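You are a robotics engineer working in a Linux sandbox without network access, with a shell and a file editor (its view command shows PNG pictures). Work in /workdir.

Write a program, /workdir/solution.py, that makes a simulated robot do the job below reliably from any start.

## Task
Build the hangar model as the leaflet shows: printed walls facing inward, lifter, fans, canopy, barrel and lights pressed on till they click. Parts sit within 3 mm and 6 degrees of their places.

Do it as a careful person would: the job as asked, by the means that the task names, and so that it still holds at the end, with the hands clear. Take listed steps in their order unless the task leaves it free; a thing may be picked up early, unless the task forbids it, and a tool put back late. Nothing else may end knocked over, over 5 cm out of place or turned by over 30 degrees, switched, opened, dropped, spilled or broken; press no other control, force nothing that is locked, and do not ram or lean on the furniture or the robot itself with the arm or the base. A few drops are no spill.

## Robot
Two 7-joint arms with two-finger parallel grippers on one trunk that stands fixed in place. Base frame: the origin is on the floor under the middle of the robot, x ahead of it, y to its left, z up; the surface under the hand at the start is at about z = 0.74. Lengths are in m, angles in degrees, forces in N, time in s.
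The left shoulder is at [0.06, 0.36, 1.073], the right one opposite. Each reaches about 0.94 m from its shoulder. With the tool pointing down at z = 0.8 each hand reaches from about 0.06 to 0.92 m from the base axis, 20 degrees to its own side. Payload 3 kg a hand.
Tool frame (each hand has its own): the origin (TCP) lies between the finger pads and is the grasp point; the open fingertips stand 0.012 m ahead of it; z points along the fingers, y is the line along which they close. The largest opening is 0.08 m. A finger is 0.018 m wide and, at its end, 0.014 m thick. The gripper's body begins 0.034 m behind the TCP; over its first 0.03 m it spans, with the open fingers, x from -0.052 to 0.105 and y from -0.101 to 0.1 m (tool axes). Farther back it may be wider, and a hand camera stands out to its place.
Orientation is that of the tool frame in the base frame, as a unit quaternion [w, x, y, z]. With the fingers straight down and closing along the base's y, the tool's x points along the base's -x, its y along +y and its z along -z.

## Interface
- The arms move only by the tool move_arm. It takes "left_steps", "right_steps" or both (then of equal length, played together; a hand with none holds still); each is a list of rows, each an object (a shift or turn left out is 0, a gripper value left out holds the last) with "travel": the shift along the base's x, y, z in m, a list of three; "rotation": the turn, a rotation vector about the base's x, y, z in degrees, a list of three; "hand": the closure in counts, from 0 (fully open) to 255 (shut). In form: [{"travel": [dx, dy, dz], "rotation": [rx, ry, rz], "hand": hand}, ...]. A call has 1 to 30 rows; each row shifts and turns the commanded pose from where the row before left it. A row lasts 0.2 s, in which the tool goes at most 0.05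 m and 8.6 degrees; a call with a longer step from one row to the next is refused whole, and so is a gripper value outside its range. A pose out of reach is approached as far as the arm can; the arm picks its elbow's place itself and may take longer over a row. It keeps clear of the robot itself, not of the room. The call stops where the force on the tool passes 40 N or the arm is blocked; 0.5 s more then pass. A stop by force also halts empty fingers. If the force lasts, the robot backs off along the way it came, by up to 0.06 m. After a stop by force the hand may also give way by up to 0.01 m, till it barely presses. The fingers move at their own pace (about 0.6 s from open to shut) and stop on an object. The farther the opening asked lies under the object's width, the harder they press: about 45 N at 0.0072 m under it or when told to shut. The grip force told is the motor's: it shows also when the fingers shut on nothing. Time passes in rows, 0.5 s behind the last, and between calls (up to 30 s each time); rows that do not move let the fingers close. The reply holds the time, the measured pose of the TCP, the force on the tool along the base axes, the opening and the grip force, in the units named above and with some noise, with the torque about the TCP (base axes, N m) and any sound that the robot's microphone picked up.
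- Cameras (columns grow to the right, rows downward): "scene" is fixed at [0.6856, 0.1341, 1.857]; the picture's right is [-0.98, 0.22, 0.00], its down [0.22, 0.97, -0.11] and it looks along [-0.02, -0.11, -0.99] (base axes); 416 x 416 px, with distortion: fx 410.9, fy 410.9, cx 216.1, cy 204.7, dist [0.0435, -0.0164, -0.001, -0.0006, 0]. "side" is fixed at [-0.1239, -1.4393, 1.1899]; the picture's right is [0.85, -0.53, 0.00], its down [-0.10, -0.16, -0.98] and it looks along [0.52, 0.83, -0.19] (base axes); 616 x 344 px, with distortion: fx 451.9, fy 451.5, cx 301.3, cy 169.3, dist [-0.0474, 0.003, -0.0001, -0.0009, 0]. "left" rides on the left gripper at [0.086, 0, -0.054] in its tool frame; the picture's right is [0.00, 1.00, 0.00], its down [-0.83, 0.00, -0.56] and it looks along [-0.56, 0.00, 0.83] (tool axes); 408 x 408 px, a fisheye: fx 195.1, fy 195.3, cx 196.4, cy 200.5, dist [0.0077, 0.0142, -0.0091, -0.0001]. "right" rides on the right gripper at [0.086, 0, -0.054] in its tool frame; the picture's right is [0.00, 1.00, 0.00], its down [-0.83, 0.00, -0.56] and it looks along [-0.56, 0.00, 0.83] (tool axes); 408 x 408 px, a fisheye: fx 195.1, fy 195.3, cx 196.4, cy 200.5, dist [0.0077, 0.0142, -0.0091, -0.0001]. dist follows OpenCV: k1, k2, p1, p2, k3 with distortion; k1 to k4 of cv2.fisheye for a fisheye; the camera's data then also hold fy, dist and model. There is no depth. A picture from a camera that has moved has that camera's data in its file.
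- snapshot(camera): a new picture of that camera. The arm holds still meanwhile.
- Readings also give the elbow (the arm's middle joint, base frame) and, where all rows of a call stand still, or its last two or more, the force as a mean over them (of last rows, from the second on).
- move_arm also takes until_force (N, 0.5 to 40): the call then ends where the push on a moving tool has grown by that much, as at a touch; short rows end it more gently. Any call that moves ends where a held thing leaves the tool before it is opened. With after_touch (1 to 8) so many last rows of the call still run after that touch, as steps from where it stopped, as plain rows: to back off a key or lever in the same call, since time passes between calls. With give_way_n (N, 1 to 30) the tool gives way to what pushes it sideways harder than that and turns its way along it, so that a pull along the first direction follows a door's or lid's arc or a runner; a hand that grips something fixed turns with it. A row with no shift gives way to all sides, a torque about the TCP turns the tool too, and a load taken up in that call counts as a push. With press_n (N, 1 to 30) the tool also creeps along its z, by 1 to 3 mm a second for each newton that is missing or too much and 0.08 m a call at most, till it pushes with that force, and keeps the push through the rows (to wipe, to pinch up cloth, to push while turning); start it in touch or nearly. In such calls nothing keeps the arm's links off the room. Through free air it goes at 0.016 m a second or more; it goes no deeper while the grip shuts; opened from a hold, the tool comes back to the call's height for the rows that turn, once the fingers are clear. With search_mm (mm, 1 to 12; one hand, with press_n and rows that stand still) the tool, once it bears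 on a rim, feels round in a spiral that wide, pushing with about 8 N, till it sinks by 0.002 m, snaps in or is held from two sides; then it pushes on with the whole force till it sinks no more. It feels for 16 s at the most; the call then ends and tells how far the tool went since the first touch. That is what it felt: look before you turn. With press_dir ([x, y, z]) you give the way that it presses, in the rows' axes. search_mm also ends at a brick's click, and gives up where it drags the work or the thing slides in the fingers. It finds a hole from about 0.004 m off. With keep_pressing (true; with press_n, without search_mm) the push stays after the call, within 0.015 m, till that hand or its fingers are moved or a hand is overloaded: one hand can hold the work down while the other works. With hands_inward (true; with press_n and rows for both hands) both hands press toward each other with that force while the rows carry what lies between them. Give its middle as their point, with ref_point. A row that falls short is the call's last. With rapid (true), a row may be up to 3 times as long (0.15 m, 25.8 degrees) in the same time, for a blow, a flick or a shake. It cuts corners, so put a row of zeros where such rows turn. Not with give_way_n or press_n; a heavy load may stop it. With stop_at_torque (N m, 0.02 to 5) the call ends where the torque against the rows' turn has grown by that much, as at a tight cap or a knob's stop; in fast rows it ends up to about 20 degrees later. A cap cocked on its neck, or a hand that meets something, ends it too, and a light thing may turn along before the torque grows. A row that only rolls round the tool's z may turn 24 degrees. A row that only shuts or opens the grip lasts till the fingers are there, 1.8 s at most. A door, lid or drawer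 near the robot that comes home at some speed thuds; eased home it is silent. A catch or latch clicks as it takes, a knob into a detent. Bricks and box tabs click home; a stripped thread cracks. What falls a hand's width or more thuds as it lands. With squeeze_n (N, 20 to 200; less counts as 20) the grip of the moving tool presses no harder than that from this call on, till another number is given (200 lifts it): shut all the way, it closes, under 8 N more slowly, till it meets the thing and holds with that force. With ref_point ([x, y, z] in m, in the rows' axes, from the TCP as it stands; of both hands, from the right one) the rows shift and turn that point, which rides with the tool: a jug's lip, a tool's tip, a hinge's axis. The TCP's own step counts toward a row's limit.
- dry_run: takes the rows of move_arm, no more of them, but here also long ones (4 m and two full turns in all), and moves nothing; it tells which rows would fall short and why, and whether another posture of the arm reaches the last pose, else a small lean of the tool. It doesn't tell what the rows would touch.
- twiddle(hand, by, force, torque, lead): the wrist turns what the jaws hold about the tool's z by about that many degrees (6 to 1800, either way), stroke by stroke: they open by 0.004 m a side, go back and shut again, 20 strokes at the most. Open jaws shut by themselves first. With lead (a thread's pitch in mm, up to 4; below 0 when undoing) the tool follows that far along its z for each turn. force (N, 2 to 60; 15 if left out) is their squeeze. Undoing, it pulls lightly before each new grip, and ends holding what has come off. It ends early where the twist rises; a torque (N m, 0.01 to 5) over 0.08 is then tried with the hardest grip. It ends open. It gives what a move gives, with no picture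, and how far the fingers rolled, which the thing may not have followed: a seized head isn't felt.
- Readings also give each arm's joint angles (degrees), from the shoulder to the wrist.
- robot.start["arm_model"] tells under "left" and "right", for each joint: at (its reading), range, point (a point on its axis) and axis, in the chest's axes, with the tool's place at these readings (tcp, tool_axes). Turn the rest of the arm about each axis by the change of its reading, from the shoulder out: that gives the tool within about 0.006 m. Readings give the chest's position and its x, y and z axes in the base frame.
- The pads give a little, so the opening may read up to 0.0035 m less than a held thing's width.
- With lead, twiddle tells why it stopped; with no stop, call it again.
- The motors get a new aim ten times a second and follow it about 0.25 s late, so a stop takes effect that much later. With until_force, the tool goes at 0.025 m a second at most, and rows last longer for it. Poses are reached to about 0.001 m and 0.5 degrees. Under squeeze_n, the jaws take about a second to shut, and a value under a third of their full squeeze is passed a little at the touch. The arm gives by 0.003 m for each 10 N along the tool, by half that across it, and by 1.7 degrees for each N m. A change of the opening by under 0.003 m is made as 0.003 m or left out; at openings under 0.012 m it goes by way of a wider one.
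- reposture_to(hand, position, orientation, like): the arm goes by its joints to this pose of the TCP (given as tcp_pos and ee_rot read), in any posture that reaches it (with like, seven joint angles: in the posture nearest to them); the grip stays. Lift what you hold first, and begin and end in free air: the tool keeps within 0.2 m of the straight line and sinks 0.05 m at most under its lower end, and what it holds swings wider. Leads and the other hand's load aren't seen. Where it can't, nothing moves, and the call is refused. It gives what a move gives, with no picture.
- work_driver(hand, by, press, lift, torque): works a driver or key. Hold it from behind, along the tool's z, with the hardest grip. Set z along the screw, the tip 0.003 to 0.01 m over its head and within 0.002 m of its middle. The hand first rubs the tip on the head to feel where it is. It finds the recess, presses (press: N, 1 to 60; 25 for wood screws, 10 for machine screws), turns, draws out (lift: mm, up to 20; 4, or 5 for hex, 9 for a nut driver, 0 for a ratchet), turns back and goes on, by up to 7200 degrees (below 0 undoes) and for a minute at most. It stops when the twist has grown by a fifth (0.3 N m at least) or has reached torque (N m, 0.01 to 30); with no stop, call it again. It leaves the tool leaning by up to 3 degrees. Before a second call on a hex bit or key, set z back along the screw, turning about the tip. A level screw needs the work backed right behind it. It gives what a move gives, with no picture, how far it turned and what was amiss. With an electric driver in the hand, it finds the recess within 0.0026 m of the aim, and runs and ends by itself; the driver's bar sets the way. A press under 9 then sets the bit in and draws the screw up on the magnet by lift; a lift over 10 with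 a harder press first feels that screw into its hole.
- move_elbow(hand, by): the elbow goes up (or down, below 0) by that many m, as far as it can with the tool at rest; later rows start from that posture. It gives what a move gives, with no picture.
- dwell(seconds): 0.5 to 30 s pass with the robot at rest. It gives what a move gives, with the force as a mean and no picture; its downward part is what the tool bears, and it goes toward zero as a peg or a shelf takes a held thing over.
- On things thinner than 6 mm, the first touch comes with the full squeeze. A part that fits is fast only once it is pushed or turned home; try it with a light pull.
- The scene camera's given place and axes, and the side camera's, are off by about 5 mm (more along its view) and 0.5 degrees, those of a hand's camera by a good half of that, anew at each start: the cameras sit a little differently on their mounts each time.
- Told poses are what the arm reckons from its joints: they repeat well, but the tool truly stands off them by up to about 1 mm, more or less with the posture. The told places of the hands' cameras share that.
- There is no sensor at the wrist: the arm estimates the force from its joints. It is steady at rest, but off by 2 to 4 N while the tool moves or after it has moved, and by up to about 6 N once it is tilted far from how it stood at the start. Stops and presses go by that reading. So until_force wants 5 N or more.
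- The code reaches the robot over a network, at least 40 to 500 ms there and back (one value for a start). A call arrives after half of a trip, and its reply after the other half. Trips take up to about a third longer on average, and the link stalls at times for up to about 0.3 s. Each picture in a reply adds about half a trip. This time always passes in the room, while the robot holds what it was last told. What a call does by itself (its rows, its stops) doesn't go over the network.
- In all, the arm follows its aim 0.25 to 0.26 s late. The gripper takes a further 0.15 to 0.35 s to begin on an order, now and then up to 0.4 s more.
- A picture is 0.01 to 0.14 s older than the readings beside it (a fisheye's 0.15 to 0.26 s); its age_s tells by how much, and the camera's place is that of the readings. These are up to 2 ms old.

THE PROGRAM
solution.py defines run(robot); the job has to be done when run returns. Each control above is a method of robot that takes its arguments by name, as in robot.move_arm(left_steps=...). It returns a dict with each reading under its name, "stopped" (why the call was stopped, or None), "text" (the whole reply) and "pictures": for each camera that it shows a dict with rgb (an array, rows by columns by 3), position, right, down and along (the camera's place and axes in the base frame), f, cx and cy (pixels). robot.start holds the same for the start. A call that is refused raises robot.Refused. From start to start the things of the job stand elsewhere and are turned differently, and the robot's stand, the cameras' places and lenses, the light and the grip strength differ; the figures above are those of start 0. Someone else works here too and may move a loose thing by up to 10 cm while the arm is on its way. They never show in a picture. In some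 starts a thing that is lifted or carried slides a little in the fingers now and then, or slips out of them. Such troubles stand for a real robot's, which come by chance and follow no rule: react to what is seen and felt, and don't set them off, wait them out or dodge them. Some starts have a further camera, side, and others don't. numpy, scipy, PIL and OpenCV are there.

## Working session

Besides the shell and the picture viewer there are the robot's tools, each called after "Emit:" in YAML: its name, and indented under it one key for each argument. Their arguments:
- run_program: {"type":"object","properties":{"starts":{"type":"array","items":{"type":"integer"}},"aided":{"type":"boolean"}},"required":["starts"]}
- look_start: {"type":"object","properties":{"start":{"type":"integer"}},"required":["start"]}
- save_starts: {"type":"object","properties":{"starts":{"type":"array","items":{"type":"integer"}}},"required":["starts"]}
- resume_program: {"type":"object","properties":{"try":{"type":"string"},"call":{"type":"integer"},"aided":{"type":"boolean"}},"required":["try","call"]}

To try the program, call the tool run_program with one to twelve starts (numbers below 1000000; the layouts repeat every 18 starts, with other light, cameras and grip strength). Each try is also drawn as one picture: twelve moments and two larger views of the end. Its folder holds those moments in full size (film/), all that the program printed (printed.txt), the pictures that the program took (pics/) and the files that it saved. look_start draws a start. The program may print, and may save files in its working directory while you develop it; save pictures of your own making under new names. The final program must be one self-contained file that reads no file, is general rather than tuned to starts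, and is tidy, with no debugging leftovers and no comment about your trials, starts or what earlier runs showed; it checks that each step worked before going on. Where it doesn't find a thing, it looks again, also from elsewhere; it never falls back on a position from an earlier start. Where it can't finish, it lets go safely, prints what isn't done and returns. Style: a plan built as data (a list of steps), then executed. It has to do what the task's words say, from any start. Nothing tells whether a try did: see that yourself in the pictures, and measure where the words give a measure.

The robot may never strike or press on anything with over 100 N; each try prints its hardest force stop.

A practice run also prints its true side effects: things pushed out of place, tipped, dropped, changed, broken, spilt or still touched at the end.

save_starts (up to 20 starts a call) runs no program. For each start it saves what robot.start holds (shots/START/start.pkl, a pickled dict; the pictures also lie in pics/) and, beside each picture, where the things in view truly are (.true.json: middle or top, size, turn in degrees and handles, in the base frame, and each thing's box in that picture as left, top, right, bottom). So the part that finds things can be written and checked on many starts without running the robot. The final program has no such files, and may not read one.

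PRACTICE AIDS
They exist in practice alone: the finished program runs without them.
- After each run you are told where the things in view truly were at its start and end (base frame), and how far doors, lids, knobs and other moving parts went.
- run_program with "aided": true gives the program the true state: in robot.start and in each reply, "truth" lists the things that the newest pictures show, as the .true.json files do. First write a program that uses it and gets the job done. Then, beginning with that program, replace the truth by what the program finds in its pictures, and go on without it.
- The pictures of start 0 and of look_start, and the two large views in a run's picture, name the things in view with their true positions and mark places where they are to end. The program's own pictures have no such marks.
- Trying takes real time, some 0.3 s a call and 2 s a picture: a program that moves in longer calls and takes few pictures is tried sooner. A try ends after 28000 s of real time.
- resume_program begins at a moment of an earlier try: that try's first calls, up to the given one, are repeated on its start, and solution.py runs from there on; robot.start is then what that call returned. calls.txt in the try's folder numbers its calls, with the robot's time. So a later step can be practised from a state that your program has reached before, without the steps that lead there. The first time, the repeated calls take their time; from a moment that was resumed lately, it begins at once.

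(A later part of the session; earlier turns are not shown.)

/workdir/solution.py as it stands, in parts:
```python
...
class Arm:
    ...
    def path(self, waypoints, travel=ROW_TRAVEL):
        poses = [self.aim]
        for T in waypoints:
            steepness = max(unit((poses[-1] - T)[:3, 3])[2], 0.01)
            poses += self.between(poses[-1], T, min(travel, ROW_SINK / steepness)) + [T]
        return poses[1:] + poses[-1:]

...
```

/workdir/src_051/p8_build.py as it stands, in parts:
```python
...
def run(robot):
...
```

Emit:
run_program:
  starts: [188,189,190,191,192,199]

```text
start 188: the program ran to its end; ended at 1484 s after 612 calls; force stops 0; side effects: none; picture: runs/053_start188/film.png
truly, at the start (base frame, m): grooved pillar middle [0.825, 0.3, 0.775], turned -3.0 degrees; grooved pillar middle [0.518, 0.287, 0.785], turned 163.0 degrees; grooved pillar middle [0.742, 0.363, 0.785], turned -8.0 degrees; grooved pillar middle [0.461, 0.342, 0.751], turned 160.0 degrees; door wall panel middle [0.646, 0.285, 0.79], turned -90.0 degrees; pipe wall panel middle [0.698, 0.285, 0.79], turned -90.0 degrees; window wall panel middle [0.75, 0.285, 0.79], turned -90.0 degrees; corner rail middle [0.736, -0.265, 0.755], turned -90.0 degrees; warning light middle [0.561, -0.341, 0.76], turned 21.0 degrees; warning light middle [0.629, -0.387, 0.76], turned -135.0 degrees; lifter hull middle [0.519, -0.22, 0.763], turned 98.0 degrees; cockpit canopy middle [0.506, -0.026, 0.754], turned 131.0 degrees; fuel barrel middle [0.645, -0.237, 0.761], turned 35.0 degrees; lift fan middle [0.824, -0.34, 0.746], turned 97.0 degrees; lift fan middle [0.592, -0.14, 0.756], turned -6.0 degrees; slotted wall holder middle [0.698, 0.285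, 0.76], turned -90.0 degrees
truly, at the end (base frame, m): grooved pillar middle [0.723, 0.01, 0.801], turned 0.0 degrees; grooved pillar middle [0.628, 0.105, 0.801], turned 179.0 degrees; grooved pillar middle [0.723, 0.105, 0.801], turned -90.0 degrees; grooved pillar middle [0.723, -0.085, 0.801], turned 0.0 degrees; door wall panel middle [0.723, -0.037, 0.8], turned -90.0 degrees; pipe wall panel middle [0.676, 0.105, 0.8], turned 0.0 degrees; window wall panel middle [0.723, 0.057, 0.8], turned -90.0 degrees; corner rail middle [0.675, 0.01, 0.841], turned -90.0 degrees; warning light middle [0.628, 0.105, 0.856], turned 57.0 degrees; warning light middle [0.723, -0.085, 0.856], turned -107.0 degrees; lifter hull middle [0.639, -0.017, 0.779], turned -90.0 degrees; cockpit canopy middle [0.639, -0.022, 0.793], turned -90.0 degrees; fuel barrel middle [0.683, 0.06, 0.781], turned 26.0 degrees; lift fan middle [0.598, 0.0, 0.778], turned 139.0 degrees; lift fan middle [0.68, 0.0, 0.778], turned 117.0 degrees; slotted wall holder middle [0.698, 0.285, 0.76], turned -90.0 degrees
The hangar is built.

start 189: the program ran to its end; ended at 1327 s after 627 calls; force stops 0; side effects: none; picture: runs/053_start189/film.png
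truly, at the start (base frame, m): grooved pillar middle [0.603, 0.256, 0.785], turned -88.0 degrees; grooved pillar middle [0.686, 0.409, 0.785], turned -93.0 degrees; grooved pillar middle [0.579, 0.123, 0.785], turned -161.0 degrees; grooved pillar middle [0.593, 0.212, 0.785], turned -24.0 degrees; door wall panel middle [0.696, 0.335, 0.79], turned -90.0 degrees; pipe wall panel middle [0.748, 0.335, 0.79], turned -90.0 degrees; window wall panel middle [0.8, 0.335, 0.79], turned -90.0 degrees; corner rail middle [0.867, -0.352, 0.751], turned 41.0 degrees; warning light middle [0.601, -0.334, 0.76], turned -60.0 degrees; warning light middle [0.648, -0.321, 0.76], turned 17.0 degrees; lifter hull middle [0.635, -0.219, 0.763], turned 151.0 degrees; cockpit canopy middle [0.83, -0.202, 0.757], turned -131.0 degrees; fuel barrel middle [0.713, -0.452, 0.751], turned -93.0 degrees; lift fan middle [0.586, -0.026, 0.756], turned -41.0 degrees; lift fan middle [0.615, -0.093, 0.756], turned -2.0 degrees; hangar base middle [0.713, 0.06, 0.802], turned -90.0 degrees
truly, at the end (base frame, m): grooved pillar middle [0.773, 0.155, 0.801], turned 1.0 degrees; grooved pillar middle [0.773, -0.035, 0.801], turned -180.0 degrees; grooved pillar middle [0.678, 0.155, 0.801], turned 180.0 degrees; grooved pillar middle [0.773, 0.06, 0.801], turned -1.0 degrees; door wall panel middle [0.772, 0.012, 0.8], turned -90.0 degrees; pipe wall panel middle [0.724, 0.155, 0.8], turned 0.0 degrees; window wall panel middle [0.773, 0.107, 0.8], turned -90.0 degrees; corner rail middle [0.725, 0.06, 0.841], turned -90.0 degrees; warning light middle [0.678, 0.155, 0.856], turned -16.0 degrees; warning light middle [0.773, -0.035, 0.856], turned 50.0 degrees; lifter hull middle [0.689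, 0.033, 0.779], turned -90.0 degrees; cockpit canopy middle [0.689, 0.028, 0.793], turned -90.0 degrees; fuel barrel middle [0.733, 0.11, 0.781], turned -67.0 degrees; lift fan middle [0.73, 0.05, 0.778], turned 168.0 degrees; lift fan middle [0.648, 0.05, 0.777], turned -16.0 degrees; slotted wall holder middle [0.748, 0.335, 0.76], turned -90.0 degrees
The hangar is built.

start 190: the program ran to its end; ended at 1778 s after 762 calls; force stops 1, the hardest at 44 N; side effects: none; picture: runs/053_start190/film.png
truly, at the start (base frame, m): grooved pillar middle [0.588, 0.287, 0.785], turned -63.0 degrees; grooved pillar middle [0.544, -0.007, 0.785], turned -31.0 degrees; grooved pillar middle [0.53, 0.191, 0.785], turned -84.0 degrees; grooved pillar middle [0.54, -0.056, 0.785], turned -85.0 degrees; door wall panel middle [0.646, 0.185, 0.79], turned -90.0 degrees; pipe wall panel middle [0.698, 0.185, 0.79], turned -90.0 degrees; window wall panel middle [0.75, 0.185, 0.79], turned -90.0 degrees; corner rail middle [0.736, -0.365, 0.755], turned -90.0 degrees; warning light middle [0.735, -0.501, 0.748], turned -7.0 degrees; warning light middle [0.611, -0.395, 0.76], turned 171.0 degrees; lifter hull middle [0.573, -0.292, 0.763], turned -100.0 degrees; cockpit canopy middle [0.625, -0.507, 0.753], turned -90.0 degrees; fuel barrel middle [0.862, -0.44, 0.751], turned -54.0 degrees; lift fan middle [0.548, -0.196, 0.756], turned 44.0 degrees; lift fan middle [0.618, -0.45, 0.756], turned -90.0 degrees; slotted wall holder middle [0.698, 0.185, 0.76], turned -90.0 degrees
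truly, at the end (base frame, m): grooved pillar middle [0.724, 0.004, 0.801], turned -90.0 degrees; grooved pillar middle [0.629, 0.004, 0.801], turned -90.0 degrees; grooved pillar middle [0.723, -0.186, 0.801], turned 178.0 degrees; grooved pillar middle [0.723, -0.091, 0.801], turned -90.0 degrees; door wall panel middle [0.723, -0.138, 0.8], turned -90.0 degrees; pipe wall panel middle [0.676, 0.004, 0.8], turned 0.0 degrees; window wall panel middle [0.723, -0.045, 0.8], turned -90.0 degrees; corner rail middle [0.676, -0.091, 0.841], turned -90.0 degrees; warning light middle [0.628, 0.004, 0.856], turned -115.0 degrees; warning light middle [0.723, -0.186, 0.856], turned -158.0 degrees; lifter hull middle [0.639, -0.118, 0.779], turned -90.0 degrees; cockpit canopy middle [0.639, -0.123, 0.793], turned -90.0 degrees; fuel barrel middle [0.683, -0.041, 0.781], turned 3.0 degrees; lift fan middle [0.598, -0.101, 0.778], turned 23.0 degrees; lift fan middle [0.68, -0.101, 0.778], turned 101.0 degrees
The hangar is built.

start 191: the program ran to its end; ended at 1631 s after 706 calls; force stops 0; side effects: none; picture: runs/053_start191/film.png
truly, at the start (base frame, m): grooved pillar middle [0.862, 0.193, 0.751], turned 169.0 degrees; grooved pillar middle [0.527, 0.115, 0.785], turned -6.0 degrees; grooved pillar middle [0.621, 0.343, 0.785], turned 178.0 degrees; grooved pillar middle [0.528, 0.013, 0.785], turned -99.0 degrees; door wall panel middle [0.646, 0.235, 0.79], turned -90.0 degrees; pipe wall panel middle [0.698, 0.235, 0.79], turned -90.0 degrees; window wall panel middle [0.75, 0.235, 0.79], turned -90.0 degrees; corner rail middle [0.761, -0.493, 0.75], turned -45.0 degrees; warning light middle [0.561, -0.206, 0.76],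 turned -70.0 degrees; warning light middle [0.631, -0.296, 0.76], turned -95.0 degrees; lifter hull middle [0.506, -0.104, 0.762], turned 14.0 degrees; cockpit canopy middle [0.614, -0.252, 0.757], turned 72.0 degrees; fuel barrel middle [0.636, -0.204, 0.761], turned 63.0 degrees; lift fan middle [0.782, -0.34, 0.756], turned -77.0 degrees; lift fan middle [0.583, -0.435, 0.756], turned 60.0 degrees; slotted wall holder middle [0.698, 0.235, 0.76], turned -90.0 degrees
truly, at the end (base frame, m): grooved pillar middle [0.723, -0.135, 0.801], turned -90.0 degrees; grooved pillar middle [0.723, -0.04, 0.801], turned -89.0 degrees; grooved pillar middle [0.629, 0.055, 0.801], turned 179.0 degrees; grooved pillar middle [0.723, 0.055, 0.801], turned -92.0 degrees; door wall panel middle [0.723, -0.087, 0.8], turned -90.0 degrees; pipe wall panel middle [0.676, 0.055, 0.8], turned 0.0 degrees; window wall panel middle [0.723, 0.008, 0.8], turned -90.0 degrees; corner rail middle [0.675, -0.04, 0.841], turned -90.0 degrees; warning light middle [0.629, 0.055, 0.856], turned -64.0 degrees; warning light middle [0.723, -0.135, 0.856], turned -88.0 degrees; lifter hull middle [0.639, -0.067, 0.779], turned -90.0 degrees; cockpit canopy middle [0.639, -0.072, 0.793], turned -90.0 degrees; fuel barrel middle [0.683, 0.01, 0.781], turned 33.0 degrees; lift fan middle [0.598, -0.05, 0.778], turned -90.0 degrees; lift fan middle [0.68, -0.05, 0.778], turned -117.0 degrees; slotted wall holder middle [0.698, 0.235, 0.76], turned -90.0 degrees
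The hangar is built.

start 192: the program ran to its end; ended at 1766 s after 710 calls; force stops 0; side effects: none; picture: runs/053_start192/film.png
truly, at the start (base frame, m): grooved pillar middle [0.528, 0.022, 0.785], turned -38.0 degrees; grooved pillar middle [0.682, 0.299, 0.785], turned 76.0 degrees; grooved pillar middle [0.54, -0.112, 0.785], turned 171.0 degrees; grooved pillar middle [0.562, 0.362, 0.751], turned 19.0 degrees; door wall panel middle [0.646, 0.185, 0.79], turned -90.0 degrees; pipe wall panel middle [0.698, 0.185, 0.79], turned -90.0 degrees; window wall panel middle [0.75, 0.185, 0.79], turned -90.0 degrees; corner rail middle [0.735, -0.365, 0.755], turned -90.0 degrees; warning light middle [0.502, -0.086, 0.75], turned 41.0 degrees; warning light middle [0.662, -0.541, 0.748], turned -73.0 degrees; lifter hull middle [0.578, -0.302, 0.763], turned -90.0 degrees; cockpit canopy middle [0.549, -0.223, 0.757], turned -36.0 degrees; fuel barrel middle [0.748, -0.528, 0.751], turned -94.0 degrees; lift fan middle [0.589, -0.366, 0.756], turned 77.0 degrees; lift fan middle [0.591, -0.486, 0.756], turned 131.0 degrees; slotted wall holder middle [0.698, 0.185, 0.76], turned -90.0 degrees
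truly, at the end (base frame, m): grooved pillar middle [0.628, 0.005, 0.801], turned 0.0 degrees; grooved pillar middle [0.723, 0.005, 0.801], turned 89.0 degrees; grooved pillar middle [0.723, -0.09, 0.801], turned -180.0 degrees; grooved pillar middle [0.723, -0.185, 0.801], turned -179.0 degrees; door wall panel middle [0.723, -0.138, 0.8], turned -90.0 degrees; pipe wall panel middle [0.675, 0.005, 0.8], turned 0.0 degrees; window wall panel middle [0.723, -0.042, 0.8], turned -90.0 degrees; corner rail middle [0.676, -0.09, 0.841], turned -90.0 degrees; warning light middle [0.723, -0.185, 0.856], turned -44.0 degrees; warning light middle [0.628, 0.005, 0.856], turned -50.0 degrees; lifter hull middle [0.639, -0.117, 0.779], turned -90.0 degrees; cockpit canopy middle [0.639, -0.122, 0.793], turned -90.0 degrees; fuel barrel middle [0.683, -0.04, 0.781], turned 149.0 degrees; lift fan middle [0.598, -0.1, 0.777], turned 87.0 degrees; lift fan middle [0.68, -0.1, 0.777], turned -35.0 degrees
The hangar is built.

start 199: the program ran to its end; ended at 1509 s after 684 calls; force stops 0; side effects: none; picture: runs/053_start199/film.png
truly, at the start (base frame, m): grooved pillar middle [0.662, 0.105, 0.785], turned 86.0 degrees; grooved pillar middle [0.543, -0.079, 0.785], turned 163.0 degrees; grooved pillar middle [0.592, 0.28, 0.785], turned -16.0 degrees; grooved pillar middle [0.722, 0.264, 0.785], turned -52.0 degrees; door wall panel middle [0.646, 0.185, 0.79], turned -90.0 degrees; pipe wall panel middle [0.698, 0.185, 0.79], turned -90.0 degrees; window wall panel middle [0.75, 0.185, 0.79], turned -90.0 degrees; corner rail middle [0.736, -0.365, 0.755], turned -90.0 degrees; warning light middle [0.641, -0.288, 0.76], turned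 -86.0 degrees; warning light middle [0.576, -0.441, 0.76], turned -121.0 degrees; lifter hull middle [0.561, -0.297, 0.763], turned 29.0 degrees; cockpit canopy middle [0.652, -0.235, 0.757], turned 172.0 degrees; fuel barrel middle [0.703, -0.44, 0.765], turned -90.0 degrees; lift fan middle [0.604, -0.5, 0.747], turned -67.0 degrees; lift fan middle [0.706, -0.501, 0.746], turned 170.0 degrees; slotted wall holder middle [0.698, 0.185, 0.76], turned -90.0 degrees
truly, at the end (base frame, m): grooved pillar middle [0.723, -0.09, 0.801], turned 0.0 degrees; grooved pillar middle [0.723, 0.005, 0.801], turned 178.0 degrees; grooved pillar middle [0.629, 0.006, 0.801], turned -1.0 degrees; grooved pillar middle [0.723, -0.185, 0.801], turned -90.0 degrees; door wall panel middle [0.723, -0.137, 0.8], turned -90.0 degrees; pipe wall panel middle [0.676, 0.006, 0.8], turned 0.0 degrees; window wall panel middle [0.723, -0.043, 0.8], turned -90.0 degrees; corner rail middle [0.676, -0.09, 0.841], turned -90.0 degrees; warning light middle [0.723, -0.185, 0.856], turned -89.0 degrees; warning light middle [0.628, 0.005, 0.856], turned -89.0 degrees; lifter hull middle [0.639, -0.117, 0.779], turned -90.0 degrees; cockpit canopy middle [0.639, -0.122, 0.793], turned -90.0 degrees; fuel barrel middle [0.683, -0.04, 0.781], turned -1.0 degrees; lift fan middle [0.598, -0.1, 0.778], turned 37.0 degrees; lift fan middle [0.68, -0.1, 0.778], turned 65.0 degrees
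The hangar is built.
```

```bash
cd /workdir; python3 t88.py '053_*' 1; python3 - <<'EOF'
import cv2,glob,os,numpy as np
a=cv2.imread('/workdir/v/a.png'); print(a.shape); cv2.imwrite('/workdir/v/a.png',cv2.resize(a,None,fx=0.8,fy=0.8,interpolation=cv2.INTER_AREA))
ims=[]
for s in (188,189,190,191,192,199):
    fs=sorted((f for f in glob.glob(f'/workdir/runs/053_start{s}/pics/*.png') if 'scene' not in f and 'side' not in f),key=lambda f:int(os.path.basename(f).split('_')[0]))
    im=cv2.imread(fs[-1]); cv2.putText(im,str(s),(4,16),0,0.55,(0,255,255),1); ims.append(im[:330])
cv2.imwrite('/workdir/v/b.png',np.vstack([np.hstack(ims[:3]),np.hstack(ims[3:])]))
EOF
```

```text
188 169 []
189 171 ['119_left']
190 204 ['528_right', '621_right']
191 186 ['245_right', '402_right']
192 190 ['526_right', '645_right']
199 189 []
(1400, 1200, 3)
```

View /workdir/v/a.png

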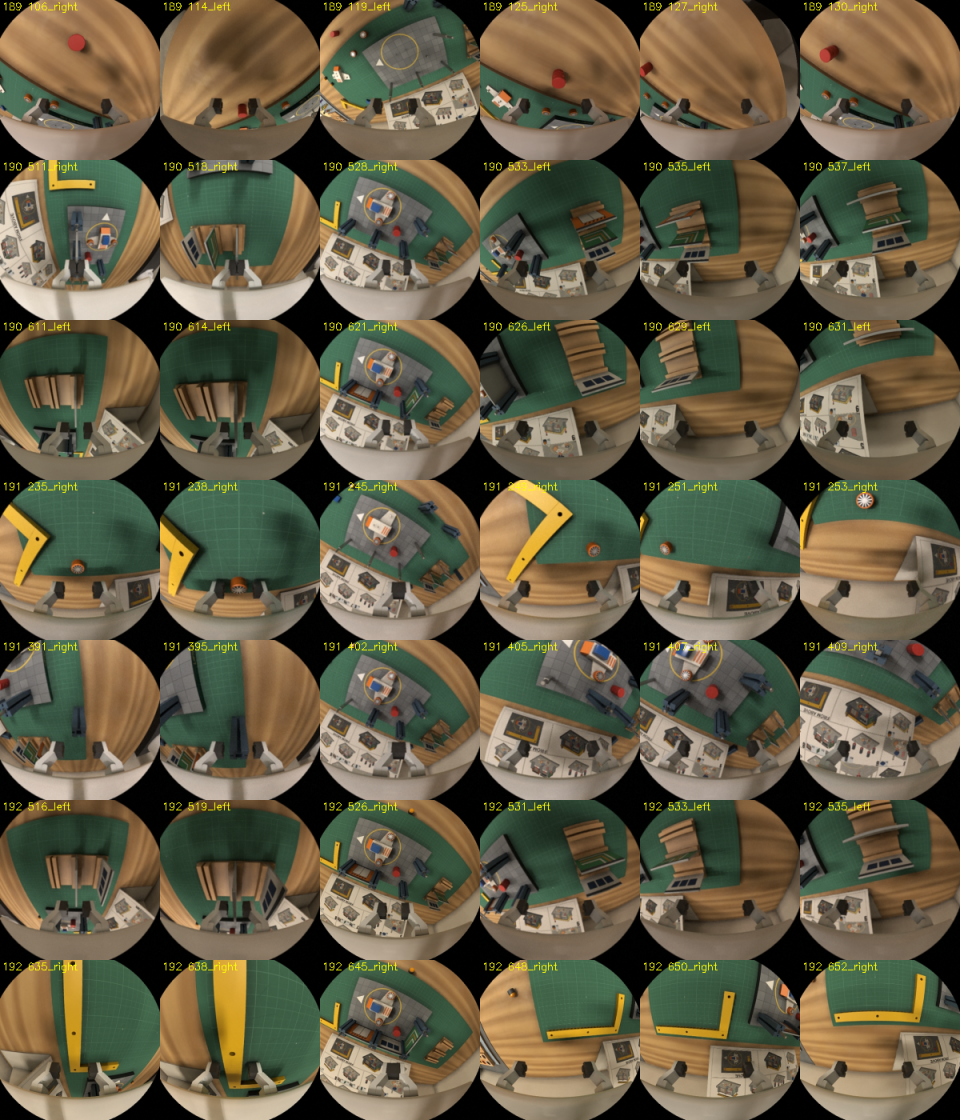

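View /workdir/v/b.png

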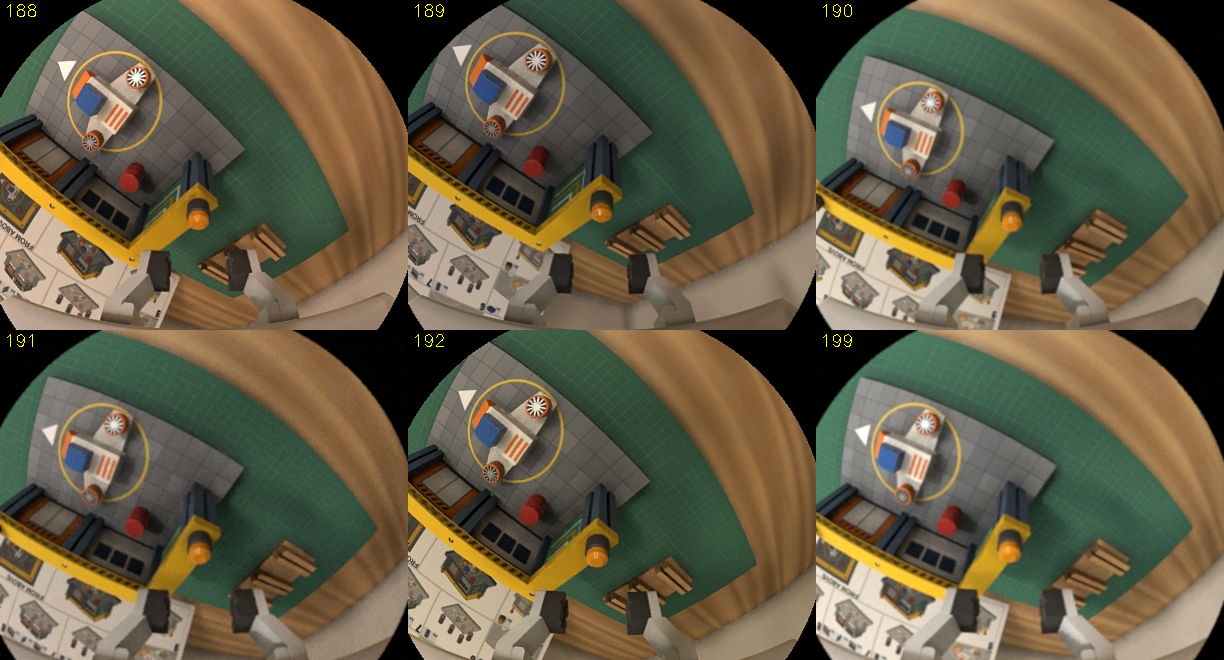

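```bash
cd /workdir && cat > t89.py <<'EOF'
import sys,glob
def show(run,pic):
    L=[l.split() for l in open(glob.glob(f'runs/{run}')[0]+'/calls.txt')]
    real=[i for i,l in enumerate(L) if l[3]!='dry_run']
    snaps=[i for i in real if L[i][3]=='snapshot']
    import os
    fs=sorted({int(os.path.basename(f).split('_')[0]) for f in glob.glob(f'runs/{run}/pics/*.png')}-{0})
    e=snaps[fs.index(pic)]; s=snaps[fs.index(pic)-1]
    print(run[-3:],pic,'calls',L[s][0],'-',L[e][0],' '.join('%s%.1f'%(L[i][3][0],float(L[i][1])-float(L[i-1][1])) for i in range(s+1,e)))
print('known slips'); show('051_start167',317); show('051_start168',615)
print('known not-where-it-was'); show('051_start168',120); show('051_start181',279)
for r,ps in (('052_start182',[153]),('052_start183',[439,496]),('052_start185',[698]),('052_start186',[549,606,624]),('053_start189',[119]),('053_start190',[528,621]),('053_start191',[245,402]),('053_start192',[526,645])):
    for p in ps: show(r,p)
EOF
python3 t89.py; grep -h -B3 -A4 "held thing left" runs/051_start167/log.txt | grep " \. " | cut -c1-110 | head -8
```

```text
known slips
167 317 calls 269 - 276 m2.2 m1.7 m2.3 m4.6 r0.8 m4.8
168 615 calls 552 - 559 m2.7 m2.2 m6.0 m6.5 r1.9 m5.1
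known not-where-it-was
168 120 calls 91 - 95 m6.2 r1.2 m5.1
181 279 calls 234 - 238 m4.6 r1.1 m5.0
182 153 calls 119 - 126 m2.2 m1.4 m1.7 m5.7 r0.9 m4.8
183 439 calls 386 - 393 m2.4 m1.5 m1.5 m3.9 r1.2 m4.6
183 496 calls 441 - 448 m2.2 m1.8 m1.7 m5.4 r1.0 m4.6
185 698 calls 631 - 640 m1.6 m2.5 m2.1 m1.7 m2.1 m4.6 r1.1 m4.8
186 549 calls 493 - 497 m5.5 r0.9 m4.5
186 606 calls 548 - 552 m4.8 r1.0 m4.7
186 624 calls 566 - 570 m4.5 r1.0 m4.7
189 119 calls 91 - 95 m5.2 r0.8 m4.7
190 528 calls 469 - 478 m1.7 m2.7 m2.9 m2.0 m2.1 m5.6 r0.9 m4.9
190 621 calls 561 - 568 m2.4 m1.8 m1.5 m4.5 r1.3 m4.8
191 245 calls 202 - 209 m2.4 m1.9 m1.6 m4.2 r1.0 m4.8
191 402 calls 349 - 356 m2.8 m1.9 m4.1 m4.6 r1.1 m4.8
192 526 calls 468 - 475 m2.6 m1.8 m1.8 m4.5 r1.6 m5.0
192 645 calls 583 - 590 m2.6 m2.0 m1.7 m4.5 r1.5 m4.9
#270       . l move 4 [0. 0. 0.] hand=255 -> [640.1   0.1 810.3] F [0.5, -1.6, 1.6] op22.1   
#271       . l move 6 [ 0.  0. 25.] -> [639.5   0.4 835.1] F [1.9, -0.4, -0.2] op22.1   
#272       . l move 16 [-160.47  -66.55  -14.67] -> [480.5 -65.4 895. ] F [0.3, 1.7, -1.8] op0.0  thud stopped
#273   . l move 20 [ 39.46 425.62 238.  ] -> [ 520.   359.9 1133.3] F [0.4, -0.9, -0.1] op0.0   
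#274   . l repo 0 0.0 hand=left position=[0.519956, 0.360224, 1.133] orientation=[0, 0, 1, 0] like=[0.16958257
```

```bash
cd /workdir && cat > solution.py <<'EOF'
def run(robot):
    s = robot.start
    print(s.get("stopped"), "|", s.get("heard"), s["left_opening"], s["right_opening"])
EOF
```

```text
(no output)
```

Emit:
resume_program:
  try: "052_start182"
  call: 122

```text
start 182: the program ran to its end; ended at 311 s after 0 calls; force stops 0; side effects: none; picture: runs/054_start182/film.png
truly, at the start (base frame, m): grooved pillar middle [0.527, 0.341, 0.785], turned -109.0 degrees; grooved pillar middle [0.869, 0.227, 0.751], turned 104.0 degrees; grooved pillar middle [0.601, 0.276, 0.785], turned 35.0 degrees; grooved pillar middle [0.529, -0.014, 0.785], turned -136.0 degrees; door wall panel middle [0.646, 0.235, 0.79], turned -90.0 degrees; pipe wall panel middle [0.698, 0.235, 0.79], turned -90.0 degrees; window wall panel middle [0.75, 0.235, 0.79], turned -90.0 degrees; corner rail middle [0.736, -0.315, 0.755], turned -90.0 degrees; warning light middle [0.585, -0.281, 0.76], turned 62.0 degrees; warning light middle [0.515, -0.285, 0.76], turned -93.0 degrees; lifter hull middle [0.559, -0.22, 0.763], turned 89.0 degrees; cockpit canopy middle [0.552, -0.41, 0.757], turned 20.0 degrees; fuel barrel middle [0.562, -0.453, 0.756], turned -132.0 degrees; lift fan middle [0.644, -0.201, 0.756], turned -34.0 degrees; lift fan middle [0.641, -0.432, 0.756], turned 101.0 degrees; slotted wall holder middle [0.698, 0.235, 0.76], turned -90.0 degrees
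truly, at the end (base frame, m): grooved pillar middle [0.527, 0.341, 0.785], turned -109.0 degrees; grooved pillar middle [0.869, 0.227, 0.751], turned 104.0 degrees; grooved pillar middle [0.601, 0.276, 0.785], turned 35.0 degrees; grooved pillar middle [0.529, -0.014, 0.785], turned -136.0 degrees; door wall panel middle [0.646, 0.235, 0.79], turned -90.0 degrees; pipe wall panel middle [0.698, 0.235, 0.79], turned -90.0 degrees; window wall panel middle [0.75, 0.235, 0.79], turned -90.0 degrees; corner rail middle [0.736, -0.315, 0.755], turned -90.0 degrees; warning light middle [0.585, -0.281, 0.76], turned 62.0 degrees; warning light middle [0.515, -0.285, 0.76], turned -93.0 degrees; lifter hull middle [0.559, -0.22, 0.763], turned 89.0 degrees; cockpit canopy middle [0.552, -0.41, 0.757], turned 20.0 degrees; fuel barrel middle [0.385, -0.15, 0.755], turned 94.0 degrees; lift fan middle [0.644, -0.201, 0.756], turned -34.0 degrees; lift fan middle [0.641, -0.432, 0.756], turned 101.0 degrees; hangar base middle [0.663, -0.04, 0.802], turned -90.0 degrees
None | None 0.0 0.0801
```

Emit:
resume_program:
  try: "053_start191"
  call: 205

```text
start 191: the program ran to its end; ended at 463 s after 0 calls; force stops 0; side effects: none; picture: runs/055_start191/film.png
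truly, at the start (base frame, m): grooved pillar middle [0.862, 0.193, 0.751], turned 169.0 degrees; grooved pillar middle [0.527, 0.115, 0.785], turned -6.0 degrees; grooved pillar middle [0.621, 0.343, 0.785], turned 178.0 degrees; grooved pillar middle [0.528, 0.013, 0.785], turned -99.0 degrees; door wall panel middle [0.646, 0.235, 0.79], turned -90.0 degrees; pipe wall panel middle [0.698, 0.235, 0.79], turned -90.0 degrees; window wall panel middle [0.75, 0.235, 0.79], turned -90.0 degrees; corner rail middle [0.761, -0.493, 0.75], turned -45.0 degrees; warning light middle [0.561, -0.206, 0.76], turned -70.0 degrees; warning light middle [0.631, -0.296, 0.76], turned -95.0 degrees; lifter hull middle [0.506, -0.104, 0.762], turned 14.0 degrees; cockpit canopy middle [0.614, -0.252, 0.757], turned 72.0 degrees; fuel barrel middle [0.636, -0.204, 0.761], turned 63.0 degrees; lift fan middle [0.782, -0.34, 0.756], turned -77.0 degrees; lift fan middle [0.583, -0.435, 0.756], turned 60.0 degrees; slotted wall holder middle [0.698, 0.235, 0.76], turned -90.0 degrees
truly, at the end (base frame, m): grooved pillar middle [0.862, 0.193, 0.751], turned 169.0 degrees; grooved pillar middle [0.527, 0.115, 0.785], turned -6.0 degrees; grooved pillar middle [0.621, 0.343, 0.785], turned 178.0 degrees; grooved pillar middle [0.528, 0.013, 0.785], turned -99.0 degrees; door wall panel middle [0.646, 0.235, 0.79], turned -90.0 degrees; pipe wall panel middle [0.698, 0.235, 0.79], turned -90.0 degrees; window wall panel middle [0.75, 0.235, 0.79], turned -90.0 degrees; corner rail middle [0.761, -0.493, 0.75], turned -45.0 degrees; warning light middle [0.561, -0.206, 0.76], turned -70.0 degrees; warning light middle [0.631, -0.296, 0.76], turned -95.0 degrees; lifter hull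 middle [0.639, -0.067, 0.779], turned -90.0 degrees; cockpit canopy middle [0.614, -0.252, 0.757], turned 72.0 degrees; fuel barrel middle [0.683, 0.01, 0.781], turned 33.0 degrees; lift fan middle [0.783, -0.34, 0.756], turned -79.0 degrees; lift fan middle [0.68, -0.05, 0.777], turned -116.0 degrees; hangar base middle [0.663, -0.04, 0.802], turned -90.0 degrees
stopped in row 4 (right hand): the held thing left the tool; the commanded pose is now the measured one | None 0.0482 0.0
```

Emit:
resume_program:
  try: "052_start183"
  call: 389

```text
start 183: the program ran to its end; ended at 867 s after 0 calls; force stops 0; side effects: none; picture: runs/056_start183/film.png
truly, at the start (base frame, m): grooved pillar middle [0.56, 0.408, 0.751], turned 155.0 degrees; grooved pillar middle [0.681, 0.424, 0.751], turned -94.0 degrees; grooved pillar middle [0.644, 0.176, 0.785], turned 149.0 degrees; grooved pillar middle [0.695, 0.309, 0.785], turned 69.0 degrees; door wall panel middle [0.696, 0.235, 0.79], turned -90.0 degrees; pipe wall panel middle [0.748, 0.235, 0.79], turned -90.0 degrees; window wall panel middle [0.8, 0.235, 0.79], turned -90.0 degrees; corner rail middle [0.786, -0.315, 0.755], turned -90.0 degrees; warning light middle [0.698, -0.331, 0.76], turned 4.0 degrees; warning light middle [0.633, -0.401, 0.76], turned -21.0 degrees; lifter hull middle [0.55, -0.25, 0.76], turned -143.0 degrees; cockpit canopy middle [0.708, -0.46, 0.75], turned 153.0 degrees; fuel barrel middle [0.643, -0.46, 0.755], turned -112.0 degrees; lift fan middle [0.664, -0.215, 0.756], turned -105.0 degrees; lift fan middle [0.685, -0.377, 0.756], turned 94.0 degrees; slotted wall holder middle [0.748, 0.235, 0.76], turned -90.0 degrees
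truly, at the end (base frame, m): grooved pillar middle [0.56, 0.408, 0.751], turned 155.0 degrees; grooved pillar middle [0.681, 0.424, 0.751], turned -94.0 degrees; grooved pillar middle [0.64, 0.052, 0.801], turned -179.0 degrees; grooved pillar middle [0.695, 0.31, 0.785], turned 69.0 degrees; door wall panel middle [0.696, 0.235, 0.79], turned -90.0 degrees; pipe wall panel middle [0.748, 0.235, 0.79], turned -90.0 degrees; window wall panel middle [0.8, 0.235, 0.79], turned -90.0 degrees; corner rail middle [0.786, -0.315, 0.755], turned -90.0 degrees; warning light middle [0.698, -0.331, 0.76], turned 4.0 degrees; warning light middle [0.633, -0.401, 0.76], turned -21.0 degrees; lifter hull middle [0.653, -0.07, 0.779], turned -89.0 degrees; cockpit canopy middle [0.653, -0.075, 0.793], turned -89.0 degrees; fuel barrel middle [0.696, 0.008, 0.781], turned 12.0 degrees; lift fan middle [0.694, -0.052, 0.778], turned 36.0 degrees; lift fan middle [0.612, -0.053, 0.778], turned 115.0 degrees; slotted wall holder middle [0.748, 0.235, 0.76], turned -90.0 degrees
None | None 0.0 0.0231
```

Emit:
resume_program:
  try: "053_start192"
  call: 471

```text
start 192: the program ran to its end; ended at 1175 s after 0 calls; force stops 0; side effects: none; picture: runs/057_start192/film.png
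truly, at the start (base frame, m): grooved pillar middle [0.528, 0.022, 0.785], turned -38.0 degrees; grooved pillar middle [0.682, 0.299, 0.785], turned 76.0 degrees; grooved pillar middle [0.54, -0.112, 0.785], turned 171.0 degrees; grooved pillar middle [0.562, 0.362, 0.751], turned 19.0 degrees; door wall panel middle [0.646, 0.185, 0.79], turned -90.0 degrees; pipe wall panel middle [0.698, 0.185, 0.79], turned -90.0 degrees; window wall panel middle [0.75, 0.185, 0.79], turned -90.0 degrees; corner rail middle [0.735, -0.365, 0.755], turned -90.0 degrees; warning light middle [0.502, -0.086, 0.75], turned 41.0 degrees; warning light middle [0.662, -0.541, 0.748], turned -73.0 degrees; lifter hull middle [0.578, -0.302, 0.763], turned -90.0 degrees; cockpit canopy middle [0.549, -0.223, 0.757], turned -36.0 degrees; fuel barrel middle [0.748, -0.528, 0.751], turned -94.0 degrees; lift fan middle [0.589, -0.366, 0.756], turned 77.0 degrees; lift fan middle [0.591, -0.486, 0.756], turned 131.0 degrees; slotted wall holder middle [0.698, 0.185, 0.76], turned -90.0 degrees
truly, at the end (base frame, m): grooved pillar middle [0.628, 0.005, 0.801], turned 0.0 degrees; grooved pillar middle [0.723, 0.004, 0.801], turned 90.0 degrees; grooved pillar middle [0.723, -0.09, 0.801], turned -179.0 degrees; grooved pillar middle [0.723, -0.185, 0.801], turned 177.0 degrees; door wall panel middle [0.723, -0.138, 0.8], turned -89.0 degrees; pipe wall panel middle [0.697, 0.184, 0.79], turned -90.0 degrees; window wall panel middle [0.75, 0.185, 0.79], turned -90.0 degrees; corner rail middle [0.736, -0.365, 0.755], turned -90.0 degrees; warning light middle [0.502, -0.086, 0.75], turned 41.0 degrees; warning light middle [0.662, -0.541, 0.748], turned -73.0 degrees; lifter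 hull middle [0.639, -0.118, 0.779], turned -90.0 degrees; cockpit canopy middle [0.639, -0.122, 0.793], turned -90.0 degrees; fuel barrel middle [0.683, -0.04, 0.781], turned 149.0 degrees; lift fan middle [0.598, -0.1, 0.777], turned 87.0 degrees; lift fan middle [0.68, -0.1, 0.778], turned -35.0 degrees; slotted wall holder middle [0.698, 0.185, 0.76], turned -90.0 degrees
None | None 0.0 0.0192
```

Emit:
resume_program:
  try: "053_start190"
  call: 564

```text
start 190: the program ran to its end; ended at 1330 s after 0 calls; force stops 1, the hardest at 44 N; side effects: none; picture: runs/058_start190/film.png
truly, at the start (base frame, m): grooved pillar middle [0.588, 0.287, 0.785], turned -63.0 degrees; grooved pillar middle [0.544, -0.007, 0.785], turned -31.0 degrees; grooved pillar middle [0.53, 0.191, 0.785], turned -84.0 degrees; grooved pillar middle [0.54, -0.056, 0.785], turned -85.0 degrees; door wall panel middle [0.646, 0.185, 0.79], turned -90.0 degrees; pipe wall panel middle [0.698, 0.185, 0.79], turned -90.0 degrees; window wall panel middle [0.75, 0.185, 0.79], turned -90.0 degrees; corner rail middle [0.736, -0.365, 0.755], turned -90.0 degrees; warning light middle [0.735, -0.501, 0.748], turned -7.0 degrees; warning light middle [0.611, -0.395, 0.76], turned 171.0 degrees; lifter hull middle [0.573, -0.292, 0.763], turned -100.0 degrees; cockpit canopy middle [0.625, -0.507, 0.753], turned -90.0 degrees; fuel barrel middle [0.862, -0.44, 0.751], turned -54.0 degrees; lift fan middle [0.548, -0.196, 0.756], turned 44.0 degrees; lift fan middle [0.618, -0.45, 0.756], turned -90.0 degrees; slotted wall holder middle [0.698, 0.185, 0.76], turned -90.0 degrees
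truly, at the end (base frame, m): grooved pillar middle [0.724, 0.004, 0.801], turned -90.0 degrees; grooved pillar middle [0.629, 0.004, 0.801], turned -90.0 degrees; grooved pillar middle [0.723, -0.186, 0.801], turned 178.0 degrees; grooved pillar middle [0.723, -0.091, 0.801], turned -90.0 degrees; door wall panel middle [0.723, -0.138, 0.8], turned -90.0 degrees; pipe wall panel middle [0.676, 0.004, 0.8], turned 0.0 degrees; window wall panel middle [0.75, 0.185, 0.79], turned -90.0 degrees; corner rail middle [0.736, -0.365, 0.755], turned -90.0 degrees; warning light middle [0.735, -0.501, 0.748], turned -7.0 degrees; warning light middle [0.611, -0.395, 0.76], turned 171.0 degrees; lifter hull middle [0.639, -0.118, 0.779], turned -90.0 degrees; cockpit canopy middle [0.639, -0.123, 0.793], turned -90.0 degrees; fuel barrel middle [0.683, -0.041, 0.781], turned 3.0 degrees; lift fan middle [0.598, -0.101, 0.778], turned 23.0 degrees; lift fan middle [0.68, -0.101, 0.778], turned 101.0 degrees; slotted wall holder middle [0.698, 0.185, 0.76], turned -90.0 degrees
None | None 0.0 0.0194
```

```bash
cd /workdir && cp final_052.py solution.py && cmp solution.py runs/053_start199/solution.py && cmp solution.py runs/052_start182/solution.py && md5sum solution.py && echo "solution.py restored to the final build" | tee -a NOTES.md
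```

```text
8916f0b64f3f5e32cc460f124f4d530f  solution.py
solution.py restored to the final build
```

```bash
cd /workdir && cmp solution.py runs/053_start199/solution.py && echo "identical to the build that ran" && grep -cE "truth|open\(|pickle|DBG" solution.py; tail -12 solution.py
```

```text
identical to the build that ran
0

def run(robot):
    builder, left = Builder(robot), PLAN
    try:
        builder.survey()
        left = list(itertools.dropwhile(builder.do, PLAN))
        builder.free_hands()
    except SETBACKS as trouble:
        builder.flaws.append(str(trouble))
        builder.give_up()
    undone = [f"the {step.kind.name} isn't fitted" for step in left if step.kind is not BASE] + builder.flaws
    print("Not done: " + "; ".join(undone) if undone else "The hangar is built.")
```

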